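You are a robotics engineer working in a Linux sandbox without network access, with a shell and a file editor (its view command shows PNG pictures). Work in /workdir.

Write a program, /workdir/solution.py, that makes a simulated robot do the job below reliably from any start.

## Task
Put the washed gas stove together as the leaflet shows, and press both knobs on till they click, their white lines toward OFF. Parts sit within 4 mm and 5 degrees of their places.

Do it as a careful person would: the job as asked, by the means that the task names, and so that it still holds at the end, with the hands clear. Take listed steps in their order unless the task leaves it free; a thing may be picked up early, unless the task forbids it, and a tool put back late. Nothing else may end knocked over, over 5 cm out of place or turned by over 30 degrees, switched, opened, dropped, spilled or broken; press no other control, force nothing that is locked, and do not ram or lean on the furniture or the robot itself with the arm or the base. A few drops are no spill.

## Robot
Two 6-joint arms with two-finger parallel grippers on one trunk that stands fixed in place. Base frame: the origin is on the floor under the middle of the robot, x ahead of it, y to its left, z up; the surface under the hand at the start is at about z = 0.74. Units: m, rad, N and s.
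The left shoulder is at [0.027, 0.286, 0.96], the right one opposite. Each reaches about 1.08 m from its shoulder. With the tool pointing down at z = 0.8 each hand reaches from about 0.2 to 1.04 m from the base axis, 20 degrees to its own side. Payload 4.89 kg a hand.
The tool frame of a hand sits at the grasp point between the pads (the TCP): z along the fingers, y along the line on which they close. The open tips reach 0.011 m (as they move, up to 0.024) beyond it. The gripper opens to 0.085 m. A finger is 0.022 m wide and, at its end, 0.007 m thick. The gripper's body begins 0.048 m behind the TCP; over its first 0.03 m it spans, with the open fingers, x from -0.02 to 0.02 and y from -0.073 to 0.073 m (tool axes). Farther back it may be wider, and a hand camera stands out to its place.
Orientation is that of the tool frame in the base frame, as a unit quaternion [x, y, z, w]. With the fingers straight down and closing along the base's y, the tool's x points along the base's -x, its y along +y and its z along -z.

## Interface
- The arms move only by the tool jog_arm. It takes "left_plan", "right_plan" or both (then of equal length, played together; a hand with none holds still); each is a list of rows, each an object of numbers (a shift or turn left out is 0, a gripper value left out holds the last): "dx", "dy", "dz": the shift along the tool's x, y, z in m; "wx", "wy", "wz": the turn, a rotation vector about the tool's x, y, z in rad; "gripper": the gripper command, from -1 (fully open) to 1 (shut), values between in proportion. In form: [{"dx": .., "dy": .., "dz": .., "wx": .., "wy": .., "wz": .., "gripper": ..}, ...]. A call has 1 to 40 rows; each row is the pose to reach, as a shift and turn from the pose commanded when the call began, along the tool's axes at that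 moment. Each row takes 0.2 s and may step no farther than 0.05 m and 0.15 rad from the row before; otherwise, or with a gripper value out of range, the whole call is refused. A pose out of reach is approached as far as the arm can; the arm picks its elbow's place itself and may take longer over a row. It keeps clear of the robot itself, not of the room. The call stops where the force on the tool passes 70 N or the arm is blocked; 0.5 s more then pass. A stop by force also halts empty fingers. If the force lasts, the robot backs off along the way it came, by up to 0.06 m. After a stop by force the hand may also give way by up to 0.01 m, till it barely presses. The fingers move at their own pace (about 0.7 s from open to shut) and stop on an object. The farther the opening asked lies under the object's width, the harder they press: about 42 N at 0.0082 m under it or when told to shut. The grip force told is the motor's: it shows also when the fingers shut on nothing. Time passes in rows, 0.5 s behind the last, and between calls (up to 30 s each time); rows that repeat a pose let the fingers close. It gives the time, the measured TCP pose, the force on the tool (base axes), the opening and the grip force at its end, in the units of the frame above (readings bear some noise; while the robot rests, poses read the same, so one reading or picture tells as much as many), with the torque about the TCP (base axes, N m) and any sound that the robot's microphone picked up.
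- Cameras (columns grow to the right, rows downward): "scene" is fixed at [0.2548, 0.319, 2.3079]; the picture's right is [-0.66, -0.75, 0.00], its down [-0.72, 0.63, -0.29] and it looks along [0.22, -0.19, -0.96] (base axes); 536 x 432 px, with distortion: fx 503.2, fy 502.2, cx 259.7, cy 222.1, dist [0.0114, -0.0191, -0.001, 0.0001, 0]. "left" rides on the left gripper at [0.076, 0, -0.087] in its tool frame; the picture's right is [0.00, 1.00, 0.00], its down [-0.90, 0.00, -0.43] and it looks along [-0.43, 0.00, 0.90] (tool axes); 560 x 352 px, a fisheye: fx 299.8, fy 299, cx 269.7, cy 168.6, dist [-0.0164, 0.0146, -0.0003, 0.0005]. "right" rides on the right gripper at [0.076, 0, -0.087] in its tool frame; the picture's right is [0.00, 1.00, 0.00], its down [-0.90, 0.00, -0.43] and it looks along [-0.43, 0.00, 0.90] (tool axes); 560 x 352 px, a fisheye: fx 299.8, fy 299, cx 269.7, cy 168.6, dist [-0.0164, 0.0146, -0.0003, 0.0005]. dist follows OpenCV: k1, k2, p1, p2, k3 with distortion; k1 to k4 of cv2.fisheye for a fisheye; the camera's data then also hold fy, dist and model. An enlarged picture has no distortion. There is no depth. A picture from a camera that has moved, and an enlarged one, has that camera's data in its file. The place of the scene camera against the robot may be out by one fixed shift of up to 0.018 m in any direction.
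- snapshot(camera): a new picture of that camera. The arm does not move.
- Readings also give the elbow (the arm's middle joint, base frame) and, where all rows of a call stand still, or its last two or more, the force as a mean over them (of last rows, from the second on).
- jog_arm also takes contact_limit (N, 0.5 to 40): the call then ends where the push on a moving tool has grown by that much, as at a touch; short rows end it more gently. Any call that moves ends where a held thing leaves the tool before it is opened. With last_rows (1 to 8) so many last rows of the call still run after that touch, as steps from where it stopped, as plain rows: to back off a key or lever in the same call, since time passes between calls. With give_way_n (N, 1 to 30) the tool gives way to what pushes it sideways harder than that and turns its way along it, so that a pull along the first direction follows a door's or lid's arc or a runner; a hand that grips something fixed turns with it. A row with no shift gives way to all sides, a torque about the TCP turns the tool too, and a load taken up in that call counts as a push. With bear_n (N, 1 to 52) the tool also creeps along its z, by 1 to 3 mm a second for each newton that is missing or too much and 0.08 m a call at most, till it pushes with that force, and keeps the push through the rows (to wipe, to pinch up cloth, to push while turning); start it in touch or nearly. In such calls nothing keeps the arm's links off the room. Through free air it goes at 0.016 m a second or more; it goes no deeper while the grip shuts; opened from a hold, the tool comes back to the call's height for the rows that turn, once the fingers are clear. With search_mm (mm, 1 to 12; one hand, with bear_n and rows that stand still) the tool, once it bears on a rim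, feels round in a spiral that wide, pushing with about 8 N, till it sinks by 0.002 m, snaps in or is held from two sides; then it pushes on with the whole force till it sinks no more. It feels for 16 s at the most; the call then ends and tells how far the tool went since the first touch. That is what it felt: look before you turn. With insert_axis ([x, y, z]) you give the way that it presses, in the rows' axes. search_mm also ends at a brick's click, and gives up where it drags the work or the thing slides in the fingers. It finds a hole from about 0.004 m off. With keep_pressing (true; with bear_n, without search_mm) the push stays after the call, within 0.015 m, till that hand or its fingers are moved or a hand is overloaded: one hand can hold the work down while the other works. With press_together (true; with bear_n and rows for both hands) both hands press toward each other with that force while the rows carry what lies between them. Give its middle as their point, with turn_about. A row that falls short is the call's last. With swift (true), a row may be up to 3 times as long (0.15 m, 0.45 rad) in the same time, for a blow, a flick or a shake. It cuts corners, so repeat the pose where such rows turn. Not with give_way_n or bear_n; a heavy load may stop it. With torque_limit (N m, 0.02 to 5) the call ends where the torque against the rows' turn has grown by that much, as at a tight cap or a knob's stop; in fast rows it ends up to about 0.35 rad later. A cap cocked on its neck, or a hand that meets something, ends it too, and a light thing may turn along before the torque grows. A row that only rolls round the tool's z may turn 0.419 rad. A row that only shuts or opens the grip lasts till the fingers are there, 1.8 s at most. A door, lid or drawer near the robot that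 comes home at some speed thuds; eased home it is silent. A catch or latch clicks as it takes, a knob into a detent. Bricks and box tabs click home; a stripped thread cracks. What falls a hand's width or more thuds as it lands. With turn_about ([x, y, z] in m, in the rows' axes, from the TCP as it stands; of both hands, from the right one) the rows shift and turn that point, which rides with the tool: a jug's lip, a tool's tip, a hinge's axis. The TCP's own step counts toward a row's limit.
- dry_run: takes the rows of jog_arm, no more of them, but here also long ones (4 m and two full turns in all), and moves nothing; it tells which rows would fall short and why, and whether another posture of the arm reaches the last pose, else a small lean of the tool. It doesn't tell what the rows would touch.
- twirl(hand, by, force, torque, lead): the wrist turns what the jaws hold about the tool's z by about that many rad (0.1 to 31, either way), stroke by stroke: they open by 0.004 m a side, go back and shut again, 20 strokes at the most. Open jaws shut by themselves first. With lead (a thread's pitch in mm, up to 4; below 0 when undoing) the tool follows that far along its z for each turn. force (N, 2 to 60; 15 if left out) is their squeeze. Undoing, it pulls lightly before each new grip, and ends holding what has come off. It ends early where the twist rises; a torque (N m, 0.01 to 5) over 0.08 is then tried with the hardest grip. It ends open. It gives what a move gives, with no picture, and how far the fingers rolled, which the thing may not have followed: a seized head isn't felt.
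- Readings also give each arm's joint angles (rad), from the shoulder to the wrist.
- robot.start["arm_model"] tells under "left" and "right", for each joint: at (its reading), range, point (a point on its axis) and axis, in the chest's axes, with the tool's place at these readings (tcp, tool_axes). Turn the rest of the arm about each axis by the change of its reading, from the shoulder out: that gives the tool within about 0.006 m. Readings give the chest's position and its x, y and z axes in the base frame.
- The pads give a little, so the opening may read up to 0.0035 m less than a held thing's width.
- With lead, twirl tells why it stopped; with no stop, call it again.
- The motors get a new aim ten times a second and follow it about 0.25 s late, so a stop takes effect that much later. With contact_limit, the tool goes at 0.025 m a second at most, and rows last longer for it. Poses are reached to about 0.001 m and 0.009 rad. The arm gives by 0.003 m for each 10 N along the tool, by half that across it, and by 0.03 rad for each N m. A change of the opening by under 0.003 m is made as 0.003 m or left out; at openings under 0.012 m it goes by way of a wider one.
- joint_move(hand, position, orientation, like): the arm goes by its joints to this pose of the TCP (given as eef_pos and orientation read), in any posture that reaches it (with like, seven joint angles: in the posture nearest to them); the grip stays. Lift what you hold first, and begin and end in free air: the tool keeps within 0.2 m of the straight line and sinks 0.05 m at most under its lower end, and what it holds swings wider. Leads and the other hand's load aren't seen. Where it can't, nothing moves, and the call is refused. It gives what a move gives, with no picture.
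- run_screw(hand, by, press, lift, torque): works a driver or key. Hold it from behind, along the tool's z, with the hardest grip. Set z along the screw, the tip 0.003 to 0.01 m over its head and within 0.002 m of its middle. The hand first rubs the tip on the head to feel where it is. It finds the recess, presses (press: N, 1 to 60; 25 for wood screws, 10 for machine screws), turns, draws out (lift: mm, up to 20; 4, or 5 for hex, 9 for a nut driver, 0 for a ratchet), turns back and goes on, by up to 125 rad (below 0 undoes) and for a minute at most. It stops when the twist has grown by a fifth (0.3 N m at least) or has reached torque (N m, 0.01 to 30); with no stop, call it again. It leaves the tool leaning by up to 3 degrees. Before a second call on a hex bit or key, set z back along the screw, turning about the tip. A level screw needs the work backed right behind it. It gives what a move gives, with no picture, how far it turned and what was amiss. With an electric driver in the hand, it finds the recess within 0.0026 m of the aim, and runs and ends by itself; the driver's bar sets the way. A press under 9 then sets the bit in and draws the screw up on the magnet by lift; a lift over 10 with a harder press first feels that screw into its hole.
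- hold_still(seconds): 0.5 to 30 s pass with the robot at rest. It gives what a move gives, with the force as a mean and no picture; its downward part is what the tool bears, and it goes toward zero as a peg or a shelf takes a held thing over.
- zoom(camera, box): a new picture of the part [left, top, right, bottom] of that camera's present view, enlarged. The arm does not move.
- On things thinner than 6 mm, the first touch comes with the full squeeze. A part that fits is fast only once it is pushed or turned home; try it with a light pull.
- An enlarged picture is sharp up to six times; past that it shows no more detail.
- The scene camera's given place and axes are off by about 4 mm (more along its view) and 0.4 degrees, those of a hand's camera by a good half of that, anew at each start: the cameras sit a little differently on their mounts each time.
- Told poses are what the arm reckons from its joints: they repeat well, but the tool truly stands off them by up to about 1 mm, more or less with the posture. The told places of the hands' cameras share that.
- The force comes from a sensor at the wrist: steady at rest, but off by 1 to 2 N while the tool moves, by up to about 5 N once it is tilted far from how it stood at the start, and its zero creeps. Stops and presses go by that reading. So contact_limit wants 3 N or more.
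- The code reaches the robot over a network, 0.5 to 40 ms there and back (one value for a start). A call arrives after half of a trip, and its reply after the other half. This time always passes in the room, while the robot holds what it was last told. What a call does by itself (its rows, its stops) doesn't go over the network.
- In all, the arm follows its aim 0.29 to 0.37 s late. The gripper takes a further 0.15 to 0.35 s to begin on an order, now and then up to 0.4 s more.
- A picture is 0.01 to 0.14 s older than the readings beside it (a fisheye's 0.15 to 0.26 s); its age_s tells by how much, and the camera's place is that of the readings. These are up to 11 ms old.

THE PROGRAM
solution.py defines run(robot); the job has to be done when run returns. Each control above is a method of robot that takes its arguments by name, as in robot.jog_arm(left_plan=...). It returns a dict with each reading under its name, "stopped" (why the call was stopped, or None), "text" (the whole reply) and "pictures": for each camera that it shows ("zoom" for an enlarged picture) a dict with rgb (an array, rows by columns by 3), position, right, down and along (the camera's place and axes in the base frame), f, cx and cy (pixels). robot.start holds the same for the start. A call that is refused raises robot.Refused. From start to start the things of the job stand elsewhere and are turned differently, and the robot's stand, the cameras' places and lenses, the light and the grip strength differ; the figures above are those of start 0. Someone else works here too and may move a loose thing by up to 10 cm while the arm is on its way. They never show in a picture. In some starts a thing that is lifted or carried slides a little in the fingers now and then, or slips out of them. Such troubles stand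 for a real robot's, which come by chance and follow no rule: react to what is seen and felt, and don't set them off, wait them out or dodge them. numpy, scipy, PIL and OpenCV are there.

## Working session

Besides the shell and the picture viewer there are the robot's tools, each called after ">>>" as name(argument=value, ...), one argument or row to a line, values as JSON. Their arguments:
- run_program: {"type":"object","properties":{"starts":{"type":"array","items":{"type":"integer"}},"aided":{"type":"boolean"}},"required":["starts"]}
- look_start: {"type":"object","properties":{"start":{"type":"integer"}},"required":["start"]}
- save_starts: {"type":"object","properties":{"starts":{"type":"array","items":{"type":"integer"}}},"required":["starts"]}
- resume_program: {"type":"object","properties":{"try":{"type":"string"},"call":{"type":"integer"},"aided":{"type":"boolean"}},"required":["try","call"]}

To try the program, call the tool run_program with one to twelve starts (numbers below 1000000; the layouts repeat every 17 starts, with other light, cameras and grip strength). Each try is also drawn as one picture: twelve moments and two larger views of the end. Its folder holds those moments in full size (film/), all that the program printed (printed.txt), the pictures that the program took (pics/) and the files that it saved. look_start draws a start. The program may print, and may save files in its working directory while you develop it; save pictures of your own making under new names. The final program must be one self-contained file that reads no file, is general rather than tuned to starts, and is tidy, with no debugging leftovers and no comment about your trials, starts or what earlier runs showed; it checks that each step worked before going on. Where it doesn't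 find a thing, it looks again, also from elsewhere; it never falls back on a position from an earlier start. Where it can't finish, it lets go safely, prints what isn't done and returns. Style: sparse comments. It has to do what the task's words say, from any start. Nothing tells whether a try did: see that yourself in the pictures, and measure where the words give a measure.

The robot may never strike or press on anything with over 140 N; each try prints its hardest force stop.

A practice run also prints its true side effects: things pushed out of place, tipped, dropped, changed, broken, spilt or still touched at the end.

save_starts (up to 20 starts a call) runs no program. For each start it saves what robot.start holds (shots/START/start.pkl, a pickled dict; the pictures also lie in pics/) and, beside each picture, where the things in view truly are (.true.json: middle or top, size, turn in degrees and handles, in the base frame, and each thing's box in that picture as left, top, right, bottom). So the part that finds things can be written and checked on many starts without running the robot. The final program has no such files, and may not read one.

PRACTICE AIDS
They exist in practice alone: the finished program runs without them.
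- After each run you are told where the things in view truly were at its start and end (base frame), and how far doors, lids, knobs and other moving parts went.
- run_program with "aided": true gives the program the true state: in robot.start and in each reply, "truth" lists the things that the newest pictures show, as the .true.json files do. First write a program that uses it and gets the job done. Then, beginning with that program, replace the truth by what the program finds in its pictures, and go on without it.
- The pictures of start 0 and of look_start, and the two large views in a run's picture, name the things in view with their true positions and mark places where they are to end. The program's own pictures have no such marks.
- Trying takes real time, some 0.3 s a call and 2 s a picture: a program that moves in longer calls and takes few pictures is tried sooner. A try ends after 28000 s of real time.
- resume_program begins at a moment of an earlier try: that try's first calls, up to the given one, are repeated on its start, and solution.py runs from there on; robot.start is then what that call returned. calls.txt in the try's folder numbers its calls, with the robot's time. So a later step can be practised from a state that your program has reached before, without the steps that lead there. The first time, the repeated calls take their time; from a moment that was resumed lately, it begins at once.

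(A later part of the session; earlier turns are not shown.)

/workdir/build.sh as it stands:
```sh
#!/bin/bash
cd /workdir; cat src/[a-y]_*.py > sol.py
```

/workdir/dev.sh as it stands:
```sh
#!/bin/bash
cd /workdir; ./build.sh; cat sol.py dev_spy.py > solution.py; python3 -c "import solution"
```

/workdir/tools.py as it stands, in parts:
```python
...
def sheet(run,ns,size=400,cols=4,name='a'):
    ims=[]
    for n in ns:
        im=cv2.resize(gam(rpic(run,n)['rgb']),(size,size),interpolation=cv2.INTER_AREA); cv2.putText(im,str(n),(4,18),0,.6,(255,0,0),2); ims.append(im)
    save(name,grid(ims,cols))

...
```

>>> run_program(
  starts=[51001,68002,85005,102006,119007,136008],
)

```text
start 51001: the program ran to its end; ended at 1106 s after 505 calls; force stops 0; side effects: none; picture: runs/040_start51001/film.png
truly, at the start (base frame, m): gas stove middle [0.734, -0.067, 0.783], turned -176.0 degrees; large drip pan middle [0.588, 0.332, 0.748], turned -110.0 degrees; large burner base middle [0.561, 0.523, 0.753], turned 177.0 degrees; large flame ring middle [0.755, 0.342, 0.749], turned 149.0 degrees; large burner cap middle [0.838, 0.453, 0.748], turned 149.0 degrees; large pan support middle [0.895, 0.319, 0.771], turned -89.0 degrees; small drip pan middle [0.563, -0.34, 0.748], turned 82.0 degrees; small burner base middle [0.766, -0.395, 0.753], turned 117.0 degrees; small flame ring middle [0.548, -0.602, 0.749], turned 66.0 degrees; small burner cap middle [0.67, -0.272, 0.748], turned -10.0 degrees; small pan support middle [0.926, -0.365, 0.771], turned 103.0 degrees; stove knob middle [0.796, 0.553, 0.754], turned -22.0 degrees; stove knob middle [0.844, -0.559, 0.754], turned 45.0 degrees
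truly, at the end (base frame, m): gas stove middle [0.734, -0.068, 0.783], turned -176.0 degrees; large drip pan middle [0.853, -0.078, 0.816], turned 179.0 degrees; large burner base middle [0.852, -0.078, 0.825], turned 140.0 degrees; large flame ring middle [0.851, -0.078, 0.84], turned 141.0 degrees; large burner cap middle [0.851, -0.077, 0.85], turned 158.0 degrees; large pan support middle [0.852, -0.078, 0.84], turned -176.0 degrees; small drip pan middle [0.618, -0.094, 0.816], turned 103.0 degrees; small burner base middle [0.617, -0.094, 0.825], turned 152.0 degrees; small flame ring middle [0.617, -0.095, 0.84], turned 115.0 degrees; small burner cap middle [0.617, -0.095, 0.85], turned -37.0 degrees; small pan support middle [0.618, -0.096, 0.84], turned -176.0 degrees; stove knob middle [0.778, 0.045, 0.825], turned -176.0 degrees; stove knob middle [0.675, 0.038, 0.825], turned -176.0 degrees
The stove is put together.

start 68002: the program ran to its end; ended at 638 s after 348 calls; force stops 0; side effects: none; picture: runs/040_start68002/film.png
truly, at the start (base frame, m): gas stove middle [0.578, 0.122, 0.783], turned -92.0 degrees; large drip pan middle [0.535, 0.469, 0.748], turned -88.0 degrees; large burner base middle [0.435, 0.64, 0.753], turned -93.0 degrees; large flame ring middle [0.751, 0.636, 0.749], turned -149.0 degrees; large burner cap middle [0.556, 0.714, 0.748], turned -117.0 degrees; large pan support middle [0.708, 0.458, 0.771], turned -86.0 degrees; small drip pan middle [0.634, -0.266, 0.748], turned -66.0 degrees; small burner base middle [0.43, -0.494, 0.753], turned 26.0 degrees; small flame ring middle [0.749, -0.303, 0.749], turned -100.0 degrees; small burner cap middle [0.844, -0.351, 0.748], turned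 -99.0 degrees; small pan support middle [0.851, -0.177, 0.771], turned -75.0 degrees; stove knob middle [0.529, 0.637, 0.754], turned 57.0 degrees; stove knob middle [0.692, -0.459, 0.754], turned 120.0 degrees
truly, at the end (base frame, m): gas stove middle [0.578, 0.122, 0.783], turned -92.0 degrees; large drip pan middle [0.6, 0.24, 0.816], turned -107.0 degrees; large burner base middle [0.6, 0.239, 0.825], turned -138.0 degrees; large flame ring middle [0.6, 0.24, 0.84], turned -180.0 degrees; large burner cap middle [0.601, 0.24, 0.85], turned -165.0 degrees; large pan support middle [0.6, 0.24, 0.84], turned 178.0 degrees; small drip pan middle [0.593, 0.004, 0.816], turned -37.0 degrees; small burner base middle [0.593, 0.004, 0.825], turned 83.0 degrees; small flame ring middle [0.593, 0.004, 0.84], turned -73.0 degrees; small burner cap middle [0.593, 0.004, 0.85], turned -72.0 degrees; small pan support middle [0.593, 0.003, 0.84], turned -2.0 degrees; stove knob middle [0.47, 0.177, 0.825], turned -92.0 degrees; stove knob middle [0.467, 0.074, 0.825], turned -92.0 degrees
The stove is put together.

start 85005: the program ran to its end; ended at 672 s after 343 calls; force stops 0; side effects: none; picture: runs/040_start85005/film.png
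truly, at the start (base frame, m): gas stove middle [0.773, 0.071, 0.783], turned 6.0 degrees; large drip pan middle [0.675, 0.422, 0.748], turned -101.0 degrees; large burner base middle [0.738, 0.679, 0.753], turned 71.0 degrees; large flame ring middle [0.85, 0.544, 0.749], turned -2.0 degrees; large burner cap middle [0.596, 0.549, 0.748], turned 96.0 degrees; large pan support middle [0.854, 0.394, 0.771], turned -90.0 degrees; small drip pan middle [0.68, -0.293, 0.748], turned -47.0 degrees; small burner base middle [0.553, -0.362, 0.753], turned 97.0 degrees; small flame ring middle [0.902, -0.495, 0.749], turned -9.0 degrees; small burner cap middle [0.9, -0.152, 0.748], turned 54.0 degrees; small pan support middle [0.939, -0.329, 0.771], turned 27.0 degrees; stove knob middle [0.693, 0.589, 0.754], turned 57.0 degrees; stove knob middle [0.579, -0.551, 0.754], turned 10.0 degrees
truly, at the end (base frame, m): gas stove middle [0.773, 0.071, 0.783], turned 6.0 degrees; large drip pan middle [0.655, 0.077, 0.816], turned -139.0 degrees; large burner base middle [0.655, 0.078, 0.825], turned 18.0 degrees; large flame ring middle [0.655, 0.078, 0.84], turned -41.0 degrees; large burner cap middle [0.655, 0.078, 0.85], turned 37.0 degrees; large pan support middle [0.654, 0.078, 0.84], turned -174.0 degrees; small drip pan middle [0.889, 0.102, 0.816], turned -88.0 degrees; small burner base middle [0.889, 0.102, 0.825], turned 128.0 degrees; small flame ring middle [0.889, 0.101, 0.84], turned 71.0 degrees; small burner cap middle [0.889, 0.101, 0.85], turned 59.0 degrees; small pan support middle [0.89, 0.102, 0.84], turned 96.0 degrees; stove knob middle [0.733, -0.043, 0.825], turned 6.0 degrees; stove knob middle [0.836, -0.033, 0.825], turned 6.0 degrees
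The stove is put together.

start 102006: the program ran to its end; ended at 588 s after 314 calls; force stops 0; side effects: none; picture: runs/040_start102006/film.png
truly, at the start (base frame, m): gas stove middle [0.695, -0.091, 0.783], turned -88.0 degrees; large drip pan middle [0.664, 0.251, 0.748], turned -91.0 degrees; large burner base middle [0.567, 0.435, 0.753], turned 107.0 degrees; large flame ring middle [0.834, 0.526, 0.749], turned 128.0 degrees; large burner cap middle [0.878, 0.431, 0.748], turned -114.0 degrees; large pan support middle [0.872, 0.255, 0.771], turned -82.0 degrees; small drip pan middle [0.665, -0.441, 0.748], turned 60.0 degrees; small burner base middle [0.584, -0.57, 0.753], turned 141.0 degrees; small flame ring middle [0.678, -0.62, 0.749], turned 32.0 degrees; small burner cap middle [0.861, -0.698, 0.748], turned -179.0 degrees; small pan support middle [0.823, -0.467, 0.771], turned -179.0 degrees; stove knob middle [0.669, 0.389, 0.754], turned 146.0 degrees; stove knob middle [0.911, -0.279, 0.754], turned -26.0 degrees
truly, at the end (base frame, m): gas stove middle [0.695, -0.091, 0.783], turned -88.0 degrees; large drip pan middle [0.709, 0.028, 0.816], turned -114.0 degrees; large burner base middle [0.71, 0.028, 0.825], turned 64.0 degrees; large flame ring middle [0.71, 0.029, 0.84], turned 85.0 degrees; large burner cap middle [0.71, 0.028, 0.85], turned -156.0 degrees; large pan support middle [0.71, 0.027, 0.84], turned -88.0 degrees; small drip pan middle [0.717, -0.208, 0.816], turned 92.0 degrees; small burner base middle [0.717, -0.208, 0.825], turned 173.0 degrees; small flame ring middle [0.718, -0.207, 0.84], turned 68.0 degrees; small burner cap middle [0.719, -0.208, 0.85], turned -146.0 degrees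; small pan support middle [0.717, -0.207, 0.84], turned -88.0 degrees; stove knob middle [0.583, -0.042, 0.825], turned -88.0 degrees; stove knob middle [0.587, -0.146, 0.825], turned -88.0 degrees
The stove is put together.

start 119007: the program ran to its end; ended at 700 s after 367 calls; force stops 0; side effects: none; picture: runs/040_start119007/film.png
truly, at the start (base frame, m): gas stove middle [0.729, 0.09, 0.783], turned 1.0 degrees; large drip pan middle [0.548, 0.354, 0.748], turned 28.0 degrees; large burner base middle [0.65, 0.553, 0.753], turned -44.0 degrees; large flame ring middle [0.859, 0.601, 0.749], turned 20.0 degrees; large burner cap middle [0.742, 0.541, 0.748], turned 73.0 degrees; large pan support middle [0.904, 0.357, 0.771], turned 81.0 degrees; small drip pan middle [0.588, -0.447, 0.748], turned -80.0 degrees; small burner base middle [0.635, -0.597, 0.753], turned 116.0 degrees; small flame ring middle [0.661, -0.28, 0.749], turned -46.0 degrees; small burner cap middle [0.752, -0.406, 0.748], turned -29.0 degrees; small pan support middle [0.887, -0.283, 0.771], turned -71.0 degrees; stove knob middle [0.71, 0.318, 0.754], turned 30.0 degrees; stove knob middle [0.961, -0.459, 0.754], turned -60.0 degrees
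truly, at the end (base frame, m): gas stove middle [0.729, 0.09, 0.783], turned 1.0 degrees; large drip pan middle [0.611, 0.107, 0.816], turned -17.0 degrees; large burner base middle [0.611, 0.107, 0.825], turned -88.0 degrees; large flame ring middle [0.611, 0.107, 0.84], turned -9.0 degrees; large burner cap middle [0.611, 0.107, 0.85], turned 42.0 degrees; large pan support middle [0.611, 0.107, 0.84], turned 1.0 degrees; small drip pan middle [0.847, 0.111, 0.816], turned 20.0 degrees; small burner base middle [0.847, 0.111, 0.825], turned 177.0 degrees; small flame ring middle [0.847, 0.111, 0.84], turned -14.0 degrees; small burner cap middle [0.846, 0.11, 0.85], turned 18.0 degrees; small pan support middle [0.848, 0.111, 0.84], turned 1.0 degrees; stove knob middle [0.679, -0.02, 0.825], turned 1.0 degrees; stove knob middle [0.783, -0.019, 0.825], turned 2.0 degrees
The stove is put together.

start 136008: the program ran to its end; ended at 702 s after 357 calls; force stops 0; side effects: none; picture: runs/040_start136008/film.png
truly, at the start (base frame, m): gas stove middle [0.645, 0.01, 0.783], turned -88.0 degrees; large drip pan middle [0.533, 0.338, 0.748], turned 172.0 degrees; large burner base middle [0.524, 0.512, 0.753], turned 175.0 degrees; large flame ring middle [0.609, 0.495, 0.749], turned -107.0 degrees; large burner cap middle [0.634, 0.617, 0.748], turned 158.0 degrees; large pan support middle [0.843, 0.369, 0.771], turned -102.0 degrees; small drip pan middle [0.575, -0.359, 0.748], turned -84.0 degrees; small burner base middle [0.512, -0.466, 0.753], turned 171.0 degrees; small flame ring middle [0.933, -0.378, 0.749], turned 26.0 degrees; small burner cap middle [0.588, -0.488, 0.748], turned -155.0 degrees; small pan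 support middle [0.735, -0.353, 0.771], turned 71.0 degrees; stove knob middle [0.912, 0.57, 0.754], turned 1.0 degrees; stove knob middle [0.801, -0.494, 0.754], turned -57.0 degrees
truly, at the end (base frame, m): gas stove middle [0.645, 0.01, 0.783], turned -88.0 degrees; large drip pan middle [0.661, 0.128, 0.816], turned 158.0 degrees; large burner base middle [0.66, 0.128, 0.825], turned 128.0 degrees; large flame ring middle [0.661, 0.129, 0.84], turned -136.0 degrees; large burner cap middle [0.662, 0.129, 0.85], turned 116.0 degrees; large pan support middle [0.661, 0.128, 0.84], turned -179.0 degrees; small drip pan middle [0.667, -0.108, 0.816], turned -68.0 degrees; small burner base middle [0.666, -0.108, 0.825], turned -147.0 degrees; small flame ring middle [0.667, -0.107, 0.84], turned -2.0 degrees; small burner cap middle [0.667, -0.107, 0.85], turned -130.0 degrees; small pan support middle [0.668, -0.108, 0.84], turned 91.0 degrees; stove knob middle [0.534, 0.059, 0.825], turned -89.0 degrees; stove knob middle [0.537, -0.045, 0.825], turned -88.0 degrees
The stove is put together.
```

>>> run_program(
  starts=[153009,170012,187013,204014,221015,238016],
)

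```text
start 153009: the program ran to its end; ended at 657 s after 345 calls; force stops 0; side effects: none; picture: runs/041_start153009/film.png
truly, at the start (base frame, m): gas stove middle [0.642, -0.04, 0.783], turned -90.0 degrees; large drip pan middle [0.522, 0.345, 0.748], turned -91.0 degrees; large burner base middle [0.521, 0.499, 0.753], turned -170.0 degrees; large flame ring middle [0.96, 0.454, 0.749], turned -42.0 degrees; large burner cap middle [0.922, 0.285, 0.748], turned 129.0 degrees; large pan support middle [0.721, 0.305, 0.771], turned -169.0 degrees; small drip pan middle [0.504, -0.375, 0.748], turned 47.0 degrees; small burner base middle [0.482, -0.536, 0.753], turned 2.0 degrees; small flame ring middle [0.722, -0.571, 0.749], turned -90.0 degrees; small burner cap middle [0.645, -0.317, 0.748], turned 126.0 degrees; small pan support middle [0.822, -0.444, 0.771], turned 9.0 degrees; stove knob middle [0.616, 0.558, 0.754], turned -3.0 degrees; stove knob middle [0.529, -0.612, 0.754], turned -29.0 degrees
truly, at the end (base frame, m): gas stove middle [0.642, -0.04, 0.783], turned -90.0 degrees; large drip pan middle [0.661, 0.079, 0.816], turned -120.0 degrees; large burner base middle [0.66, 0.079, 0.825], turned 149.0 degrees; large flame ring middle [0.66, 0.079, 0.84], turned -72.0 degrees; large burner cap middle [0.66, 0.08, 0.85], turned 110.0 degrees; large pan support middle [0.661, 0.079, 0.84], turned -180.0 degrees; small drip pan middle [0.661, -0.159, 0.816], turned 62.0 degrees; small burner base middle [0.66, -0.159, 0.825], turned 47.0 degrees; small flame ring middle [0.661, -0.159, 0.84], turned -52.0 degrees; small burner cap middle [0.661, -0.16, 0.85], turned -143.0 degrees; small pan support middle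 [0.661, -0.159, 0.84], turned 90.0 degrees; stove knob middle [0.532, 0.012, 0.825], turned -89.0 degrees; stove knob middle [0.532, -0.092, 0.825], turned -90.0 degrees
The stove is put together.

start 170012: the program ran to its end; ended at 603 s after 317 calls; force stops 0; side effects: none; picture: runs/041_start170012/film.png
truly, at the start (base frame, m): gas stove middle [0.736, -0.036, 0.783], turned -90.0 degrees; large drip pan middle [0.568, 0.3, 0.748], turned -9.0 degrees; large burner base middle [0.546, 0.485, 0.753], turned -161.0 degrees; large flame ring middle [0.633, 0.466, 0.749], turned 6.0 degrees; large burner cap middle [0.759, 0.469, 0.748], turned -75.0 degrees; large pan support middle [0.768, 0.304, 0.771], turned 177.0 degrees; small drip pan middle [0.549, -0.349, 0.748], turned -86.0 degrees; small burner base middle [0.527, -0.527, 0.753], turned -70.0 degrees; small flame ring middle [0.703, -0.533, 0.749], turned -50.0 degrees; small burner cap middle [0.612, -0.661, 0.748], turned 106.0 degrees; small pan support middle [0.843, -0.463, 0.771], turned -45.0 degrees; stove knob middle [1.0, 0.324, 0.754], turned 97.0 degrees; stove knob middle [0.673, -0.433, 0.754], turned 178.0 degrees
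truly, at the end (base frame, m): gas stove middle [0.736, -0.036, 0.783], turned -90.0 degrees; large drip pan middle [0.756, 0.082, 0.816], turned -21.0 degrees; large burner base middle [0.756, 0.082, 0.825], turned 154.0 degrees; large flame ring middle [0.756, 0.081, 0.84], turned -24.0 degrees; large burner cap middle [0.755, 0.081, 0.85], turned -106.0 degrees; large pan support middle [0.757, 0.082, 0.84], turned 90.0 degrees; small drip pan middle [0.755, -0.153, 0.816], turned -71.0 degrees; small burner base middle [0.754, -0.154, 0.825], turned -25.0 degrees; small flame ring middle [0.754, -0.154, 0.84], turned -19.0 degrees; small burner cap middle [0.754, -0.154, 0.85], turned 152.0 degrees; small pan support middle [0.754, -0.153, 0.84], turned 0.0 degrees; stove knob middle [0.627, 0.017, 0.825], turned -91.0 degrees; stove knob middle [0.626, -0.087, 0.825], turned -90.0 degrees
The stove is put together.

start 187013: the program ran to its end; ended at 662 s after 338 calls; force stops 0; side effects: none; picture: runs/041_start187013/film.png
truly, at the start (base frame, m): gas stove middle [0.535, 0.067, 0.783], turned -87.0 degrees; large drip pan middle [0.565, 0.5, 0.748], turned -108.0 degrees; large burner base middle [0.427, 0.692, 0.753], turned -6.0 degrees; large flame ring middle [0.668, 0.665, 0.749], turned -71.0 degrees; large burner cap middle [0.531, 0.661, 0.748], turned 152.0 degrees; large pan support middle [0.797, 0.478, 0.771], turned 3.0 degrees; small drip pan middle [0.503, -0.43, 0.748], turned 109.0 degrees; small burner base middle [0.656, -0.465, 0.753], turned -115.0 degrees; small flame ring middle [0.483, -0.265, 0.749], turned 51.0 degrees; small burner cap middle [0.668, -0.377, 0.748], turned 158.0 degrees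; small pan support middle [0.82, -0.219, 0.771], turned 0.0 degrees; stove knob middle [0.934, 0.51, 0.754], turned -99.0 degrees; stove knob middle [0.735, -0.386, 0.754], turned 106.0 degrees
truly, at the end (base frame, m): gas stove middle [0.535, 0.067, 0.783], turned -87.0 degrees; large drip pan middle [0.548, 0.187, 0.816], turned -148.0 degrees; large burner base middle [0.548, 0.187, 0.825], turned -78.0 degrees; large flame ring middle [0.549, 0.187, 0.84], turned -113.0 degrees; large burner cap middle [0.549, 0.187, 0.85], turned 94.0 degrees; large pan support middle [0.549, 0.188, 0.84], turned -87.0 degrees; small drip pan middle [0.561, -0.049, 0.816], turned 142.0 degrees; small burner base middle [0.561, -0.049, 0.825], turned -84.0 degrees; small flame ring middle [0.561, -0.049, 0.84], turned 69.0 degrees; small burner cap middle [0.561, -0.049, 0.85], turned -170.0 degrees; small pan support middle [0.56, -0.048, 0.84], turned 3.0 degrees; stove knob middle [0.423, 0.113, 0.825], turned -86.0 degrees; stove knob middle [0.429, 0.01, 0.825], turned -87.0 degrees
The stove is put together.

start 204014: the program ran to its end; ended at 699 s after 354 calls; force stops 0; side effects: none; picture: runs/041_start204014/film.png
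truly, at the start (base frame, m): gas stove middle [0.603, 0.011, 0.783], turned -88.0 degrees; large drip pan middle [0.642, 0.37, 0.748], turned -17.0 degrees; large burner base middle [0.463, 0.474, 0.753], turned -60.0 degrees; large flame ring middle [0.431, 0.345, 0.749], turned -175.0 degrees; large burner cap middle [0.75, 0.6, 0.748], turned -116.0 degrees; large pan support middle [0.831, 0.431, 0.771], turned -85.0 degrees; small drip pan middle [0.439, -0.459, 0.748], turned 13.0 degrees; small burner base middle [0.608, -0.392, 0.753], turned -11.0 degrees; small flame ring middle [0.492, -0.587, 0.749], turned -55.0 degrees; small burner cap middle [0.5, -0.286, 0.748], turned 20.0 degrees; small pan support middle [0.791, -0.33, 0.771], turned -16.0 degrees; stove knob middle [0.675, 0.53, 0.754], turned -111.0 degrees; stove knob middle [0.71, -0.625, 0.754], turned -17.0 degrees
truly, at the end (base frame, m): gas stove middle [0.603, 0.011, 0.783], turned -88.0 degrees; large drip pan middle [0.616, 0.131, 0.816], turned -32.0 degrees; large burner base middle [0.617, 0.131, 0.825], turned -103.0 degrees; large flame ring middle [0.616, 0.131, 0.84], turned 156.0 degrees; large burner cap middle [0.617, 0.131, 0.85], turned -159.0 degrees; large pan support middle [0.617, 0.131, 0.84], turned -178.0 degrees; small drip pan middle [0.626, -0.106, 0.816], turned 61.0 degrees; small burner base middle [0.626, -0.106, 0.825], turned 21.0 degrees; small flame ring middle [0.626, -0.106, 0.84], turned 4.0 degrees; small burner cap middle [0.626, -0.106, 0.85], turned -18.0 degrees; small pan support middle [0.626, -0.105, 0.84], turned 2.0 degrees; stove knob middle [0.491, 0.059, 0.825], turned -88.0 degrees; stove knob middle [0.495, -0.045, 0.825], turned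 -88.0 degrees
The stove is put together.

start 221015: the program ran to its end; ended at 747 s after 359 calls; force stops 0; side effects: none; picture: runs/041_start221015/film.png
truly, at the start (base frame, m): gas stove middle [0.679, 0.04, 0.783], turned -92.0 degrees; large drip pan middle [0.662, 0.416, 0.748], turned 177.0 degrees; large burner base middle [0.593, 0.624, 0.753], turned 120.0 degrees; large flame ring middle [0.713, 0.574, 0.749], turned 80.0 degrees; large burner cap middle [0.854, 0.593, 0.748], turned -174.0 degrees; large pan support middle [0.972, 0.342, 0.771], turned 4.0 degrees; small drip pan middle [0.595, -0.565, 0.748], turned -111.0 degrees; small burner base middle [0.629, -0.445, 0.753], turned 15.0 degrees; small flame ring middle [0.808, -0.303, 0.749], turned -15.0 degrees; small burner cap middle [0.733, -0.438, 0.748], turned -97.0 degrees; small pan support middle [0.926, -0.344, 0.771], turned 179.0 degrees; stove knob middle [0.843, 0.332, 0.754], turned -139.0 degrees; stove knob middle [0.604, -0.299, 0.754], turned -143.0 degrees
truly, at the end (base frame, m): gas stove middle [0.679, 0.04, 0.783], turned -92.0 degrees; large drip pan middle [0.703, 0.157, 0.816], turned 144.0 degrees; large burner base middle [0.703, 0.157, 0.825], turned 73.0 degrees; large flame ring middle [0.703, 0.158, 0.84], turned 32.0 degrees; large burner cap middle [0.703, 0.158, 0.85], turned 153.0 degrees; large pan support middle [0.703, 0.157, 0.84], turned 178.0 degrees; small drip pan middle [0.694, -0.079, 0.816], turned -69.0 degrees; small burner base middle [0.694, -0.079, 0.825], turned 42.0 degrees; small flame ring middle [0.694, -0.079, 0.84], turned -3.0 degrees; small burner cap middle [0.695, -0.079, 0.85], turned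 -64.0 degrees; small pan support middle [0.695, -0.079, 0.84], turned -92.0 degrees; stove knob middle [0.572, 0.096, 0.825], turned -93.0 degrees; stove knob middle [0.568, -0.008, 0.825], turned -93.0 degrees
The stove is put together.

start 238016: the program ran to its end; ended at 772 s after 383 calls; force stops 0; side effects: none; picture: runs/041_start238016/film.png
truly, at the start (base frame, m): gas stove middle [0.769, 0.022, 0.783], turned 0.0 degrees; large drip pan middle [0.665, 0.398, 0.748], turned -171.0 degrees; large burner base middle [0.702, 0.623, 0.753], turned -53.0 degrees; large flame ring middle [0.976, 0.591, 0.749], turned 3.0 degrees; large burner cap middle [0.748, 0.255, 0.748], turned 76.0 degrees; large pan support middle [0.91, 0.424, 0.771], turned -120.0 degrees; small drip pan middle [0.62, -0.32, 0.748], turned 6.0 degrees; small burner base middle [0.87, -0.495, 0.753], turned 146.0 degrees; small flame ring middle [1.011, -0.189, 0.749], turned 94.0 degrees; small burner cap middle [0.776, -0.485, 0.748], turned -13.0 degrees; small pan support middle [0.771, -0.238, 0.771], turned -179.0 degrees; stove knob middle [0.847, 0.278, 0.754], turned 113.0 degrees; stove knob middle [0.977, -0.382, 0.754], turned 11.0 degrees
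truly, at the end (base frame, m): gas stove middle [0.769, 0.022, 0.783], turned 0.0 degrees; large drip pan middle [0.652, 0.042, 0.816], turned 161.0 degrees; large burner base middle [0.652, 0.042, 0.825], turned -88.0 degrees; large flame ring middle [0.652, 0.041, 0.84], turned -27.0 degrees; large burner cap middle [0.653, 0.042, 0.85], turned 62.0 degrees; large pan support middle [0.652, 0.042, 0.84], turned -180.0 degrees; small drip pan middle [0.888, 0.04, 0.816], turned -9.0 degrees; small burner base middle [0.888, 0.04, 0.825], turned -177.0 degrees; small flame ring middle [0.887, 0.039, 0.84], turned 63.0 degrees; small burner cap middle [0.886, 0.038, 0.85], turned 34.0 degrees; small pan support middle [0.887, 0.041, 0.84], turned 0.0 degrees; stove knob middle [0.717, -0.087, 0.825], turned 0.0 degrees; stove knob middle [0.821, -0.087, 0.825], turned 0.0 degrees
The stove is put together.
```

```bash
cd /workdir; python3 - <<'EOF'
from tools import *
import glob
for run in sorted(glob.glob('runs/04[01]_*')):
    run=run.split('/')[1]
    n=len(glob.glob(f'runs/{run}/pics/*_zoom.png'))
    print(run,n)
    sheet(run,range(20,n+1),size=130,cols=13,name='s'+run.split('start')[1])
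EOF
```

```text
040_start102006 79
040_start119007 89
040_start136008 89
040_start51001 109
040_start68002 84
040_start85005 84
041_start153009 81
041_start170012 79
041_start187013 84
041_start204014 89
041_start221015 89
041_start238016 96
```

View /workdir/v/s51001.png

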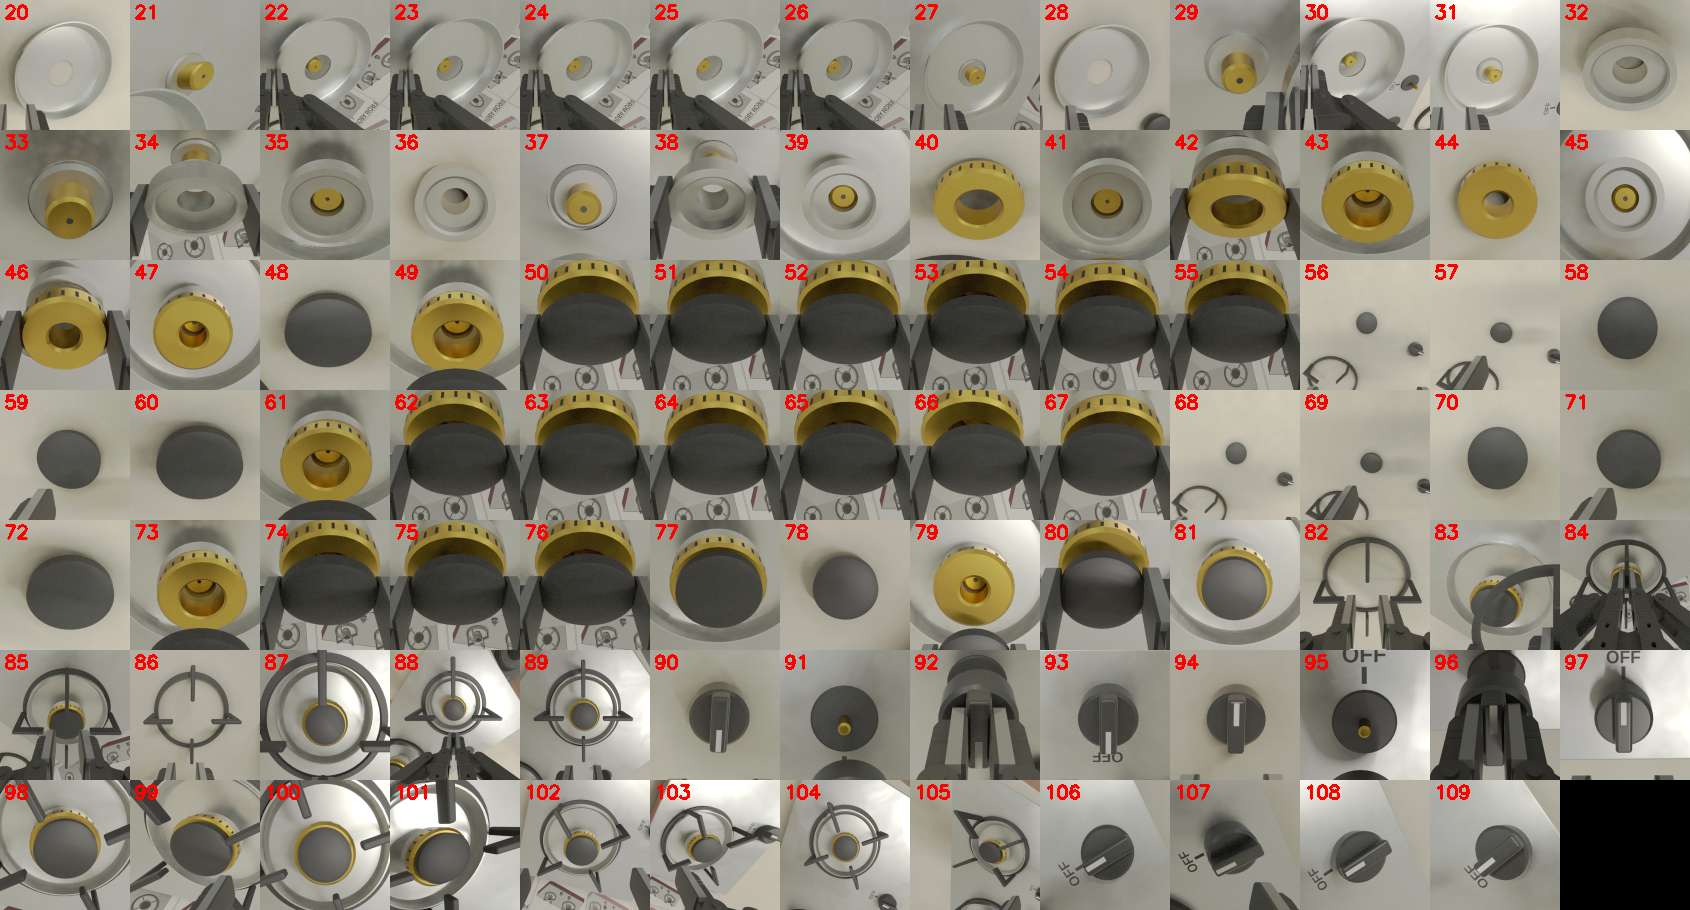

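```bash
cd /workdir; cp solution.py bak/final_candidate_2.py; ./dev.sh
```

```text
(no output)
```

>>> run_program(
  starts=[51001],
  aided=true,
)

```text
start 51001: the program ran to its end; ended at 663 s after 336 calls; force stops 0; side effects: none; picture: runs/042_start51001/film.png
truly, at the start (base frame, m): gas stove middle [0.734, -0.067, 0.783], turned -176.0 degrees; large drip pan middle [0.588, 0.332, 0.748], turned -110.0 degrees; large burner base middle [0.561, 0.523, 0.753], turned 177.0 degrees; large flame ring middle [0.755, 0.342, 0.749], turned 149.0 degrees; large burner cap middle [0.838, 0.453, 0.748], turned 149.0 degrees; large pan support middle [0.895, 0.319, 0.771], turned -89.0 degrees; small drip pan middle [0.563, -0.34, 0.748], turned 82.0 degrees; small burner base middle [0.766, -0.395, 0.753], turned 117.0 degrees; small flame ring middle [0.548, -0.602, 0.749], turned 66.0 degrees; small burner cap middle [0.67, -0.272, 0.748], turned -10.0 degrees; small pan support middle [0.926, -0.365, 0.771], turned 103.0 degrees; stove knob middle [0.796, 0.553, 0.754], turned -22.0 degrees; stove knob middle [0.844, -0.559, 0.754], turned 45.0 degrees
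truly, at the end (base frame, m): gas stove middle [0.734, -0.067, 0.783], turned -176.0 degrees; large drip pan middle [0.854, -0.078, 0.816], turned 179.0 degrees; large burner base middle [0.853, -0.078, 0.825], turned 123.0 degrees; large flame ring middle [0.853, -0.077, 0.84], turned 123.0 degrees; large burner cap middle [0.853, -0.076, 0.85], turned 141.0 degrees; large pan support middle [0.856, -0.079, 0.84], turned -176.0 degrees; small drip pan middle [0.617, -0.094, 0.816], turned 102.0 degrees; small burner base middle [0.617, -0.094, 0.825], turned 152.0 degrees; small flame ring middle [0.616, -0.094, 0.84], turned 115.0 degrees; small burner cap middle [0.616, -0.094, 0.85], turned -37.0 degrees; small pan support middle [0.617, -0.095, 0.84], turned -176.0 degrees; stove knob middle [0.778, 0.045, 0.825], turned -176.0 degrees; stove knob middle [0.675, 0.038, 0.825], turned -176.0 degrees
The stove is put together.
```

```bash
cd /workdir; cp sol.py solution.py; head -75 runs/042_start51001/log.txt | cut -c1-175
```

```text
[34 p19 48s] begin ['(-1.3 -1.6 3.7)', '(1.3 1.4 -0.1)'] stove (734.8 -69.0) (-176.4) leaf (1106.2 -60.0) wall -0.797 missing [] cpu 40
[44 p20 94s] PICK large drip pan left cost 0.8/0.0 roll (-7.4 42.7) w 4.5 fit 0.69 err(0.6 1.8 0.0) tilt 0.0/0 off (0.2 0.1 0.2)
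[46 p21 101s]   seat 0.72 n219 (1.6 1.9 0.0) view (-42.3 -93.3 37.8)
[48 p22 104s]   load 0.79 n405 shift (0.5 -1.5 -0.1) turn (1.3 -0.2 0.0) err(0.1 -0.3 1.6) tilt 1.6/2
[52 p22 110s]   feel True (-0.5 -0.1 2.1) [-0.6 -0.6 -0.5]
[52 p22 110s]   inserted (-0.5 -0.0 2.7)
[55 p23 113s]   check 0.72 n460 (-0.9 -0.1 1.8) (-0.0 -0.2 -0.0) err(-0.1 0.1 1.8) tilt 0.2/0
[63 p24 131s] PICK small drip pan right cost 0.3/0.0 roll (-4.0 5.2) w 3.6 fit 0.73 err(-0.7 2.5 0.0) tilt 0.0/0 off (0.6 -0.7 0.4)
[65 p25 137s]   seat 0.85 n435 (-2.2 0.0 0.0) view (-4.6 69.9 38.1)
[67 p26 139s]   load 0.83 n401 shift (-0.4 -2.5 1.1) turn (1.5 0.2 0.0) err(-0.5 0.1 -0.4) tilt 1.6/2
[72 p26 146s]   feel False (-0.2 -0.0 0.4) [-0.6 -0.2  0. ]
[72 p26 146s]   inserted (-0.3 0.1 -0.4)
[75 p27 150s]   check 0.74 n416 (-1.3 -0.2 -0.6) (-0.2 0.4 -0.0) err(-1.8 -0.5 -0.6) tilt 0.4/0
[83 p28 168s] PICK large burner base left cost 2.3/1.6 roll (-3.5 2.5) w 59.6 fit 0.87 err(1.4 0.9 0.0) tilt 0.0/0 off (-0.3 -0.1 0.3)
[87 p30 177s]   seat 0.53 n432 (0.9 1.0 0.0) view (0.0 0.1 64.0)
[89 p31 180s]   load 0.72 n702 shift (0.6 0.2 -1.5) turn (-0.3 -0.2 0.1) err(0.6 -0.4 2.1) tilt 0.6/0
[94 p31 186s]   feel True (0.5 -0.1 13.5) [-1.  0. -1.]
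[95 p31 191s] STOP stopped in row 8 (left hand): it sank and bears again, or is held from two sides; the commanded pose is now the measured [array([ 0.851, -0.077,  0.842])]
[95 p31 191s]   inserted (-1.1 0.9 1.7)
[98 p32 195s]   check 0.87 n642 (-1.1 1.1 1.8) (0.0 -0.2 0.0) err(0.9 0.3 1.8) tilt 0.2/0
[109 p33 217s] PICK small burner base right cost 0.4/0.0 roll (6.1 -0.3) w 44.8 fit 0.92 err(-1.2 -0.1 0.0) tilt 0.0/0 off (-0.2 0.3 -0.0)
[111 p34 223s]   seat 0.79 n402 (-2.2 -0.0 0.0) view (24.0 8.2 34.1)
[113 p35 225s]   load 0.82 n589 shift (-0.9 0.4 0.4) turn (0.2 0.5 -0.0) err(-0.7 -0.6 -0.4) tilt 0.9/0
[118 p35 232s]   feel False (0.6 0.4 1.4) [ 1.3 -0.2  2.4]
[118 p35 232s]   inserted (0.7 0.4 -0.0)
[121 p36 235s]   check 0.87 n552 (-1.0 -0.2 -0.7) (-0.4 0.5 -0.0) err(-1.4 -0.4 -0.7) tilt 0.7/0
[128 p37 251s] PICK large flame ring left cost 2.1/1.6 roll (5.0 2.5) w 59.9 fit 0.78 err(1.2 0.1 0.0) tilt 0.0/0 off (-0.3 0.4 0.3)
[130 p38 257s]   seat 0.94 n66 (3.3 1.1 0.0) view (22.3 -11.1 57.0)
[132 p39 260s]   load 0.85 n538 shift (0.5 0.3 -1.5) turn (-0.2 -0.3 0.1) err(0.4 -0.7 2.1) tilt 0.4/1
[137 p39 266s]   feel True (1.6 0.3 9.3) [-1.1 -0.7 -0.6]
[138 p39 272s] STOP stopped in row 8 (left hand): it sank and bears again, or is held from two sides; the commanded pose is now the measured [array([ 0.851, -0.077,  0.858])]
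[138 p39 272s]   inserted (-2.3 -0.2 1.4)
[141 p40 276s]   check 0.74 n577 (-2.0 0.3 1.5) (0.1 -0.1 -0.0) err(0.5 -0.3 1.5) tilt 0.1/0
[151 p41 295s] PICK small flame ring right cost 0.6/0.0 roll (-5.4 -0.3) w 45.6 fit 0.89 err(-0.9 1.4 0.0) tilt 0.0/0 off (0.4 -0.4 0.2)
[153 p42 302s]   seat 0.86 n461 (-2.9 0.1 0.0) view (47.3 15.9 26.6)
[155 p43 304s]   load 0.87 n448 shift (-1.0 -0.2 0.2) turn (0.1 0.7 0.0) err(-0.9 -0.0 0.0) tilt 0.5/0
[160 p43 310s]   feel False (-0.6 -0.0 1.2) [ 0.3 -0.6  2.4]
[160 p43 310s]   inserted (-0.5 -0.0 -0.3)
[163 p44 314s]   check 0.93 n477 (-1.3 -0.2 -0.3) (-0.3 0.6 -0.0) err(-1.5 -0.4 -0.3) tilt 0.7/0
[171 p45 332s] PICK large burner cap left cost 2.4/1.6 roll (29.0 2.5) w 51.5 fit 0.86 err(2.2 0.0 0.0) tilt 0.0/0 off (0.0 0.1 0.2)
[173 p46 339s]   seat 0.63 n147 (1.3 1.5 0.0) view (-0.6 0.2 57.3)
[175 p47 341s]   load 0.70 n190 shift (0.7 0.2 -1.2) turn (-0.4 -0.0 0.1) err(0.3 -0.6 1.3) tilt 0.2/0
[177 p47 344s]   feel True (-0.3 0.1 6.5) [-0.2 -0.4  0.9]
[178 p47 353s] STOP stopped in row 8 (left hand): it sank and bears again, or is held from two sides; the commanded pose is now the measured [array([ 0.844, -0.075,  0.873])]
[180 p48 356s]   load 0.65 n191 shift (0.1 0.0 -0.1) turn (-0.5 -2.6 0.1) err(0.4 -0.2 1.3) tilt 2.7/3
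[182 p48 359s]   feel True (0.2 0.2 9.9) [-0.9 -0.8  1.8]
[184 p48 377s]   inserted (-1.4 2.2 4.2)
[187 p49 382s]   check 0.91 n225 (-0.9 1.8 2.0) (-0.2 -0.7 0.0) err(0.5 -0.3 2.0) tilt 0.7/0
[196 p50 401s] PICK small burner cap right cost 0.5/0.0 roll (-43.7 -0.3) w 37.2 fit 0.94 err(-0.3 -1.2 0.0) tilt 0.0/0 off (-0.2 0.6 0.2)
[198 p51 406s]   seat 0.74 n464 (-3.6 0.1 0.0) view (23.7 7.9 27.2)
[200 p52 408s]   load 0.87 n170 shift (-0.5 0.9 -0.2) turn (-0.3 -0.3 -0.0) err(-0.3 -0.2 0.2) tilt 0.6/0
[205 p52 414s]   feel True (0.3 -0.3 2.2) [ 0.3 -0.1  0.2]
[205 p52 414s]   inserted (0.3 -0.1 0.7)
[208 p53 418s]   check 0.94 n110 (0.0 -0.9 -0.1) (-0.3 0.3 -0.0) err(-0.9 -1.1 -0.1) tilt 0.5/0
[218 p54 438s] PICK large pan support left cost 2.4/1.6 roll (-47.1 18.9) w 4.8 fit 0.84 err(2.0 1.1 -0.7) tilt 0.0/0 dyaw -0.5 off (-0.5 0.4 0.2)
[220 p55 444s]   seat 0.49 n382 (2.3 0.6 0.0) view (-27.9 -69.0 65.8)
[222 p56 448s]   load 0.85 n483 shift (1.3 0.3 -1.7) turn (0.1 -0.3 0.2) err(0.7 -0.5 1.2) tilt 0.3/0 dyaw 0.2
[224 p56 452s]   feel True (0.1 0.2 2.9) [ 0.  -0.8 -1.5]
[224 p56 452s]   inserted (0.5 0.3 1.5)
[227 p57 456s]   check 0.80 n627 (0.7 0.0 1.1) (-0.2 -0.4 0.1) err(-0.0 0.0 0.4) tilt 0.5/0 dyaw -0.3
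[235 p58 474s] PICK small pan support right cost 1.4/0.0 roll (25.5 -28.6) w 4.8 fit 0.75 err(-1.7 0.7 -0.7) tilt 0.0/0 dyaw 0.1 off (-0.0 0.1 -0.2)
[237 p59 482s]   seat 0.87 n330 (-2.3 -0.4 0.0) view (-0.3 -0.2 35.8)
[239 p60 484s]   load 0.83 n575 shift (-1.0 0.6 0.4) turn (0.0 0.5 0.2) err(-0.3 -0.1 -0.6) tilt 0.2/0 dyaw -0.2
[241 p60 487s]   feel True (-0.6 -0.1 1.0) [ 1.   0.1 -1.6]
[241 p60 487s]   inserted (-0.4 -0.5 -0.4)
[244 p61 491s]   check 0.82 n602 (-0.2 -1.4 -0.8) (-0.4 0.1 0.3) err(-0.8 -0.9 -1.5) tilt 0.4/0 dyaw -0.2
[255 p62 513s] PICK large burner's knob left cost 1.3/0.0 roll (-47.1 68.4) w 10.1 fit 0.76 err(0.6 1.8 -1.0) tilt 0.0/0 dyaw -0.2 off (-0.0 -0.3 0.5)
[260 p64 524s]   seat 0.73 n320 (-2.1 -0.7 0.0) view (2.1 -24.9 65.7)
[262 p65 526s]   load 0.73 n366 shift (1.3 -0.2 -1.4) turn (-0.0 -0.1 0.2) err(0.2 -0.3 0.7) tilt 0.5/1 dyaw -0.3
[267 p65 532s]   feel True (-0.8 0.7 4.3) [ 0.4 -0.8  1.2]
[267 p65 532s]   inserted (-0.9 0.5 2.8)
[270 p65 539s] SOUND heard snap
[275 p65 545s]   press True [-0. -0.  3.]
[278 p66 548s]   check 0.79 n374 (-0.1 0.3 0.9) (0.2 -0.3 0.4) err(0.6 -0.4 -0.1) tilt 0.3/0 dyaw 0.0
[289 p67 571s] PICK small burner's knob right cost 1.3/0.0 roll (24.9 -66.9) w 10.1 fit 0.75 err(-1.3 0.7 -1.0) tilt 0.0/0 dyaw 0.3 off (-0.1 -0.4 0.3)
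```

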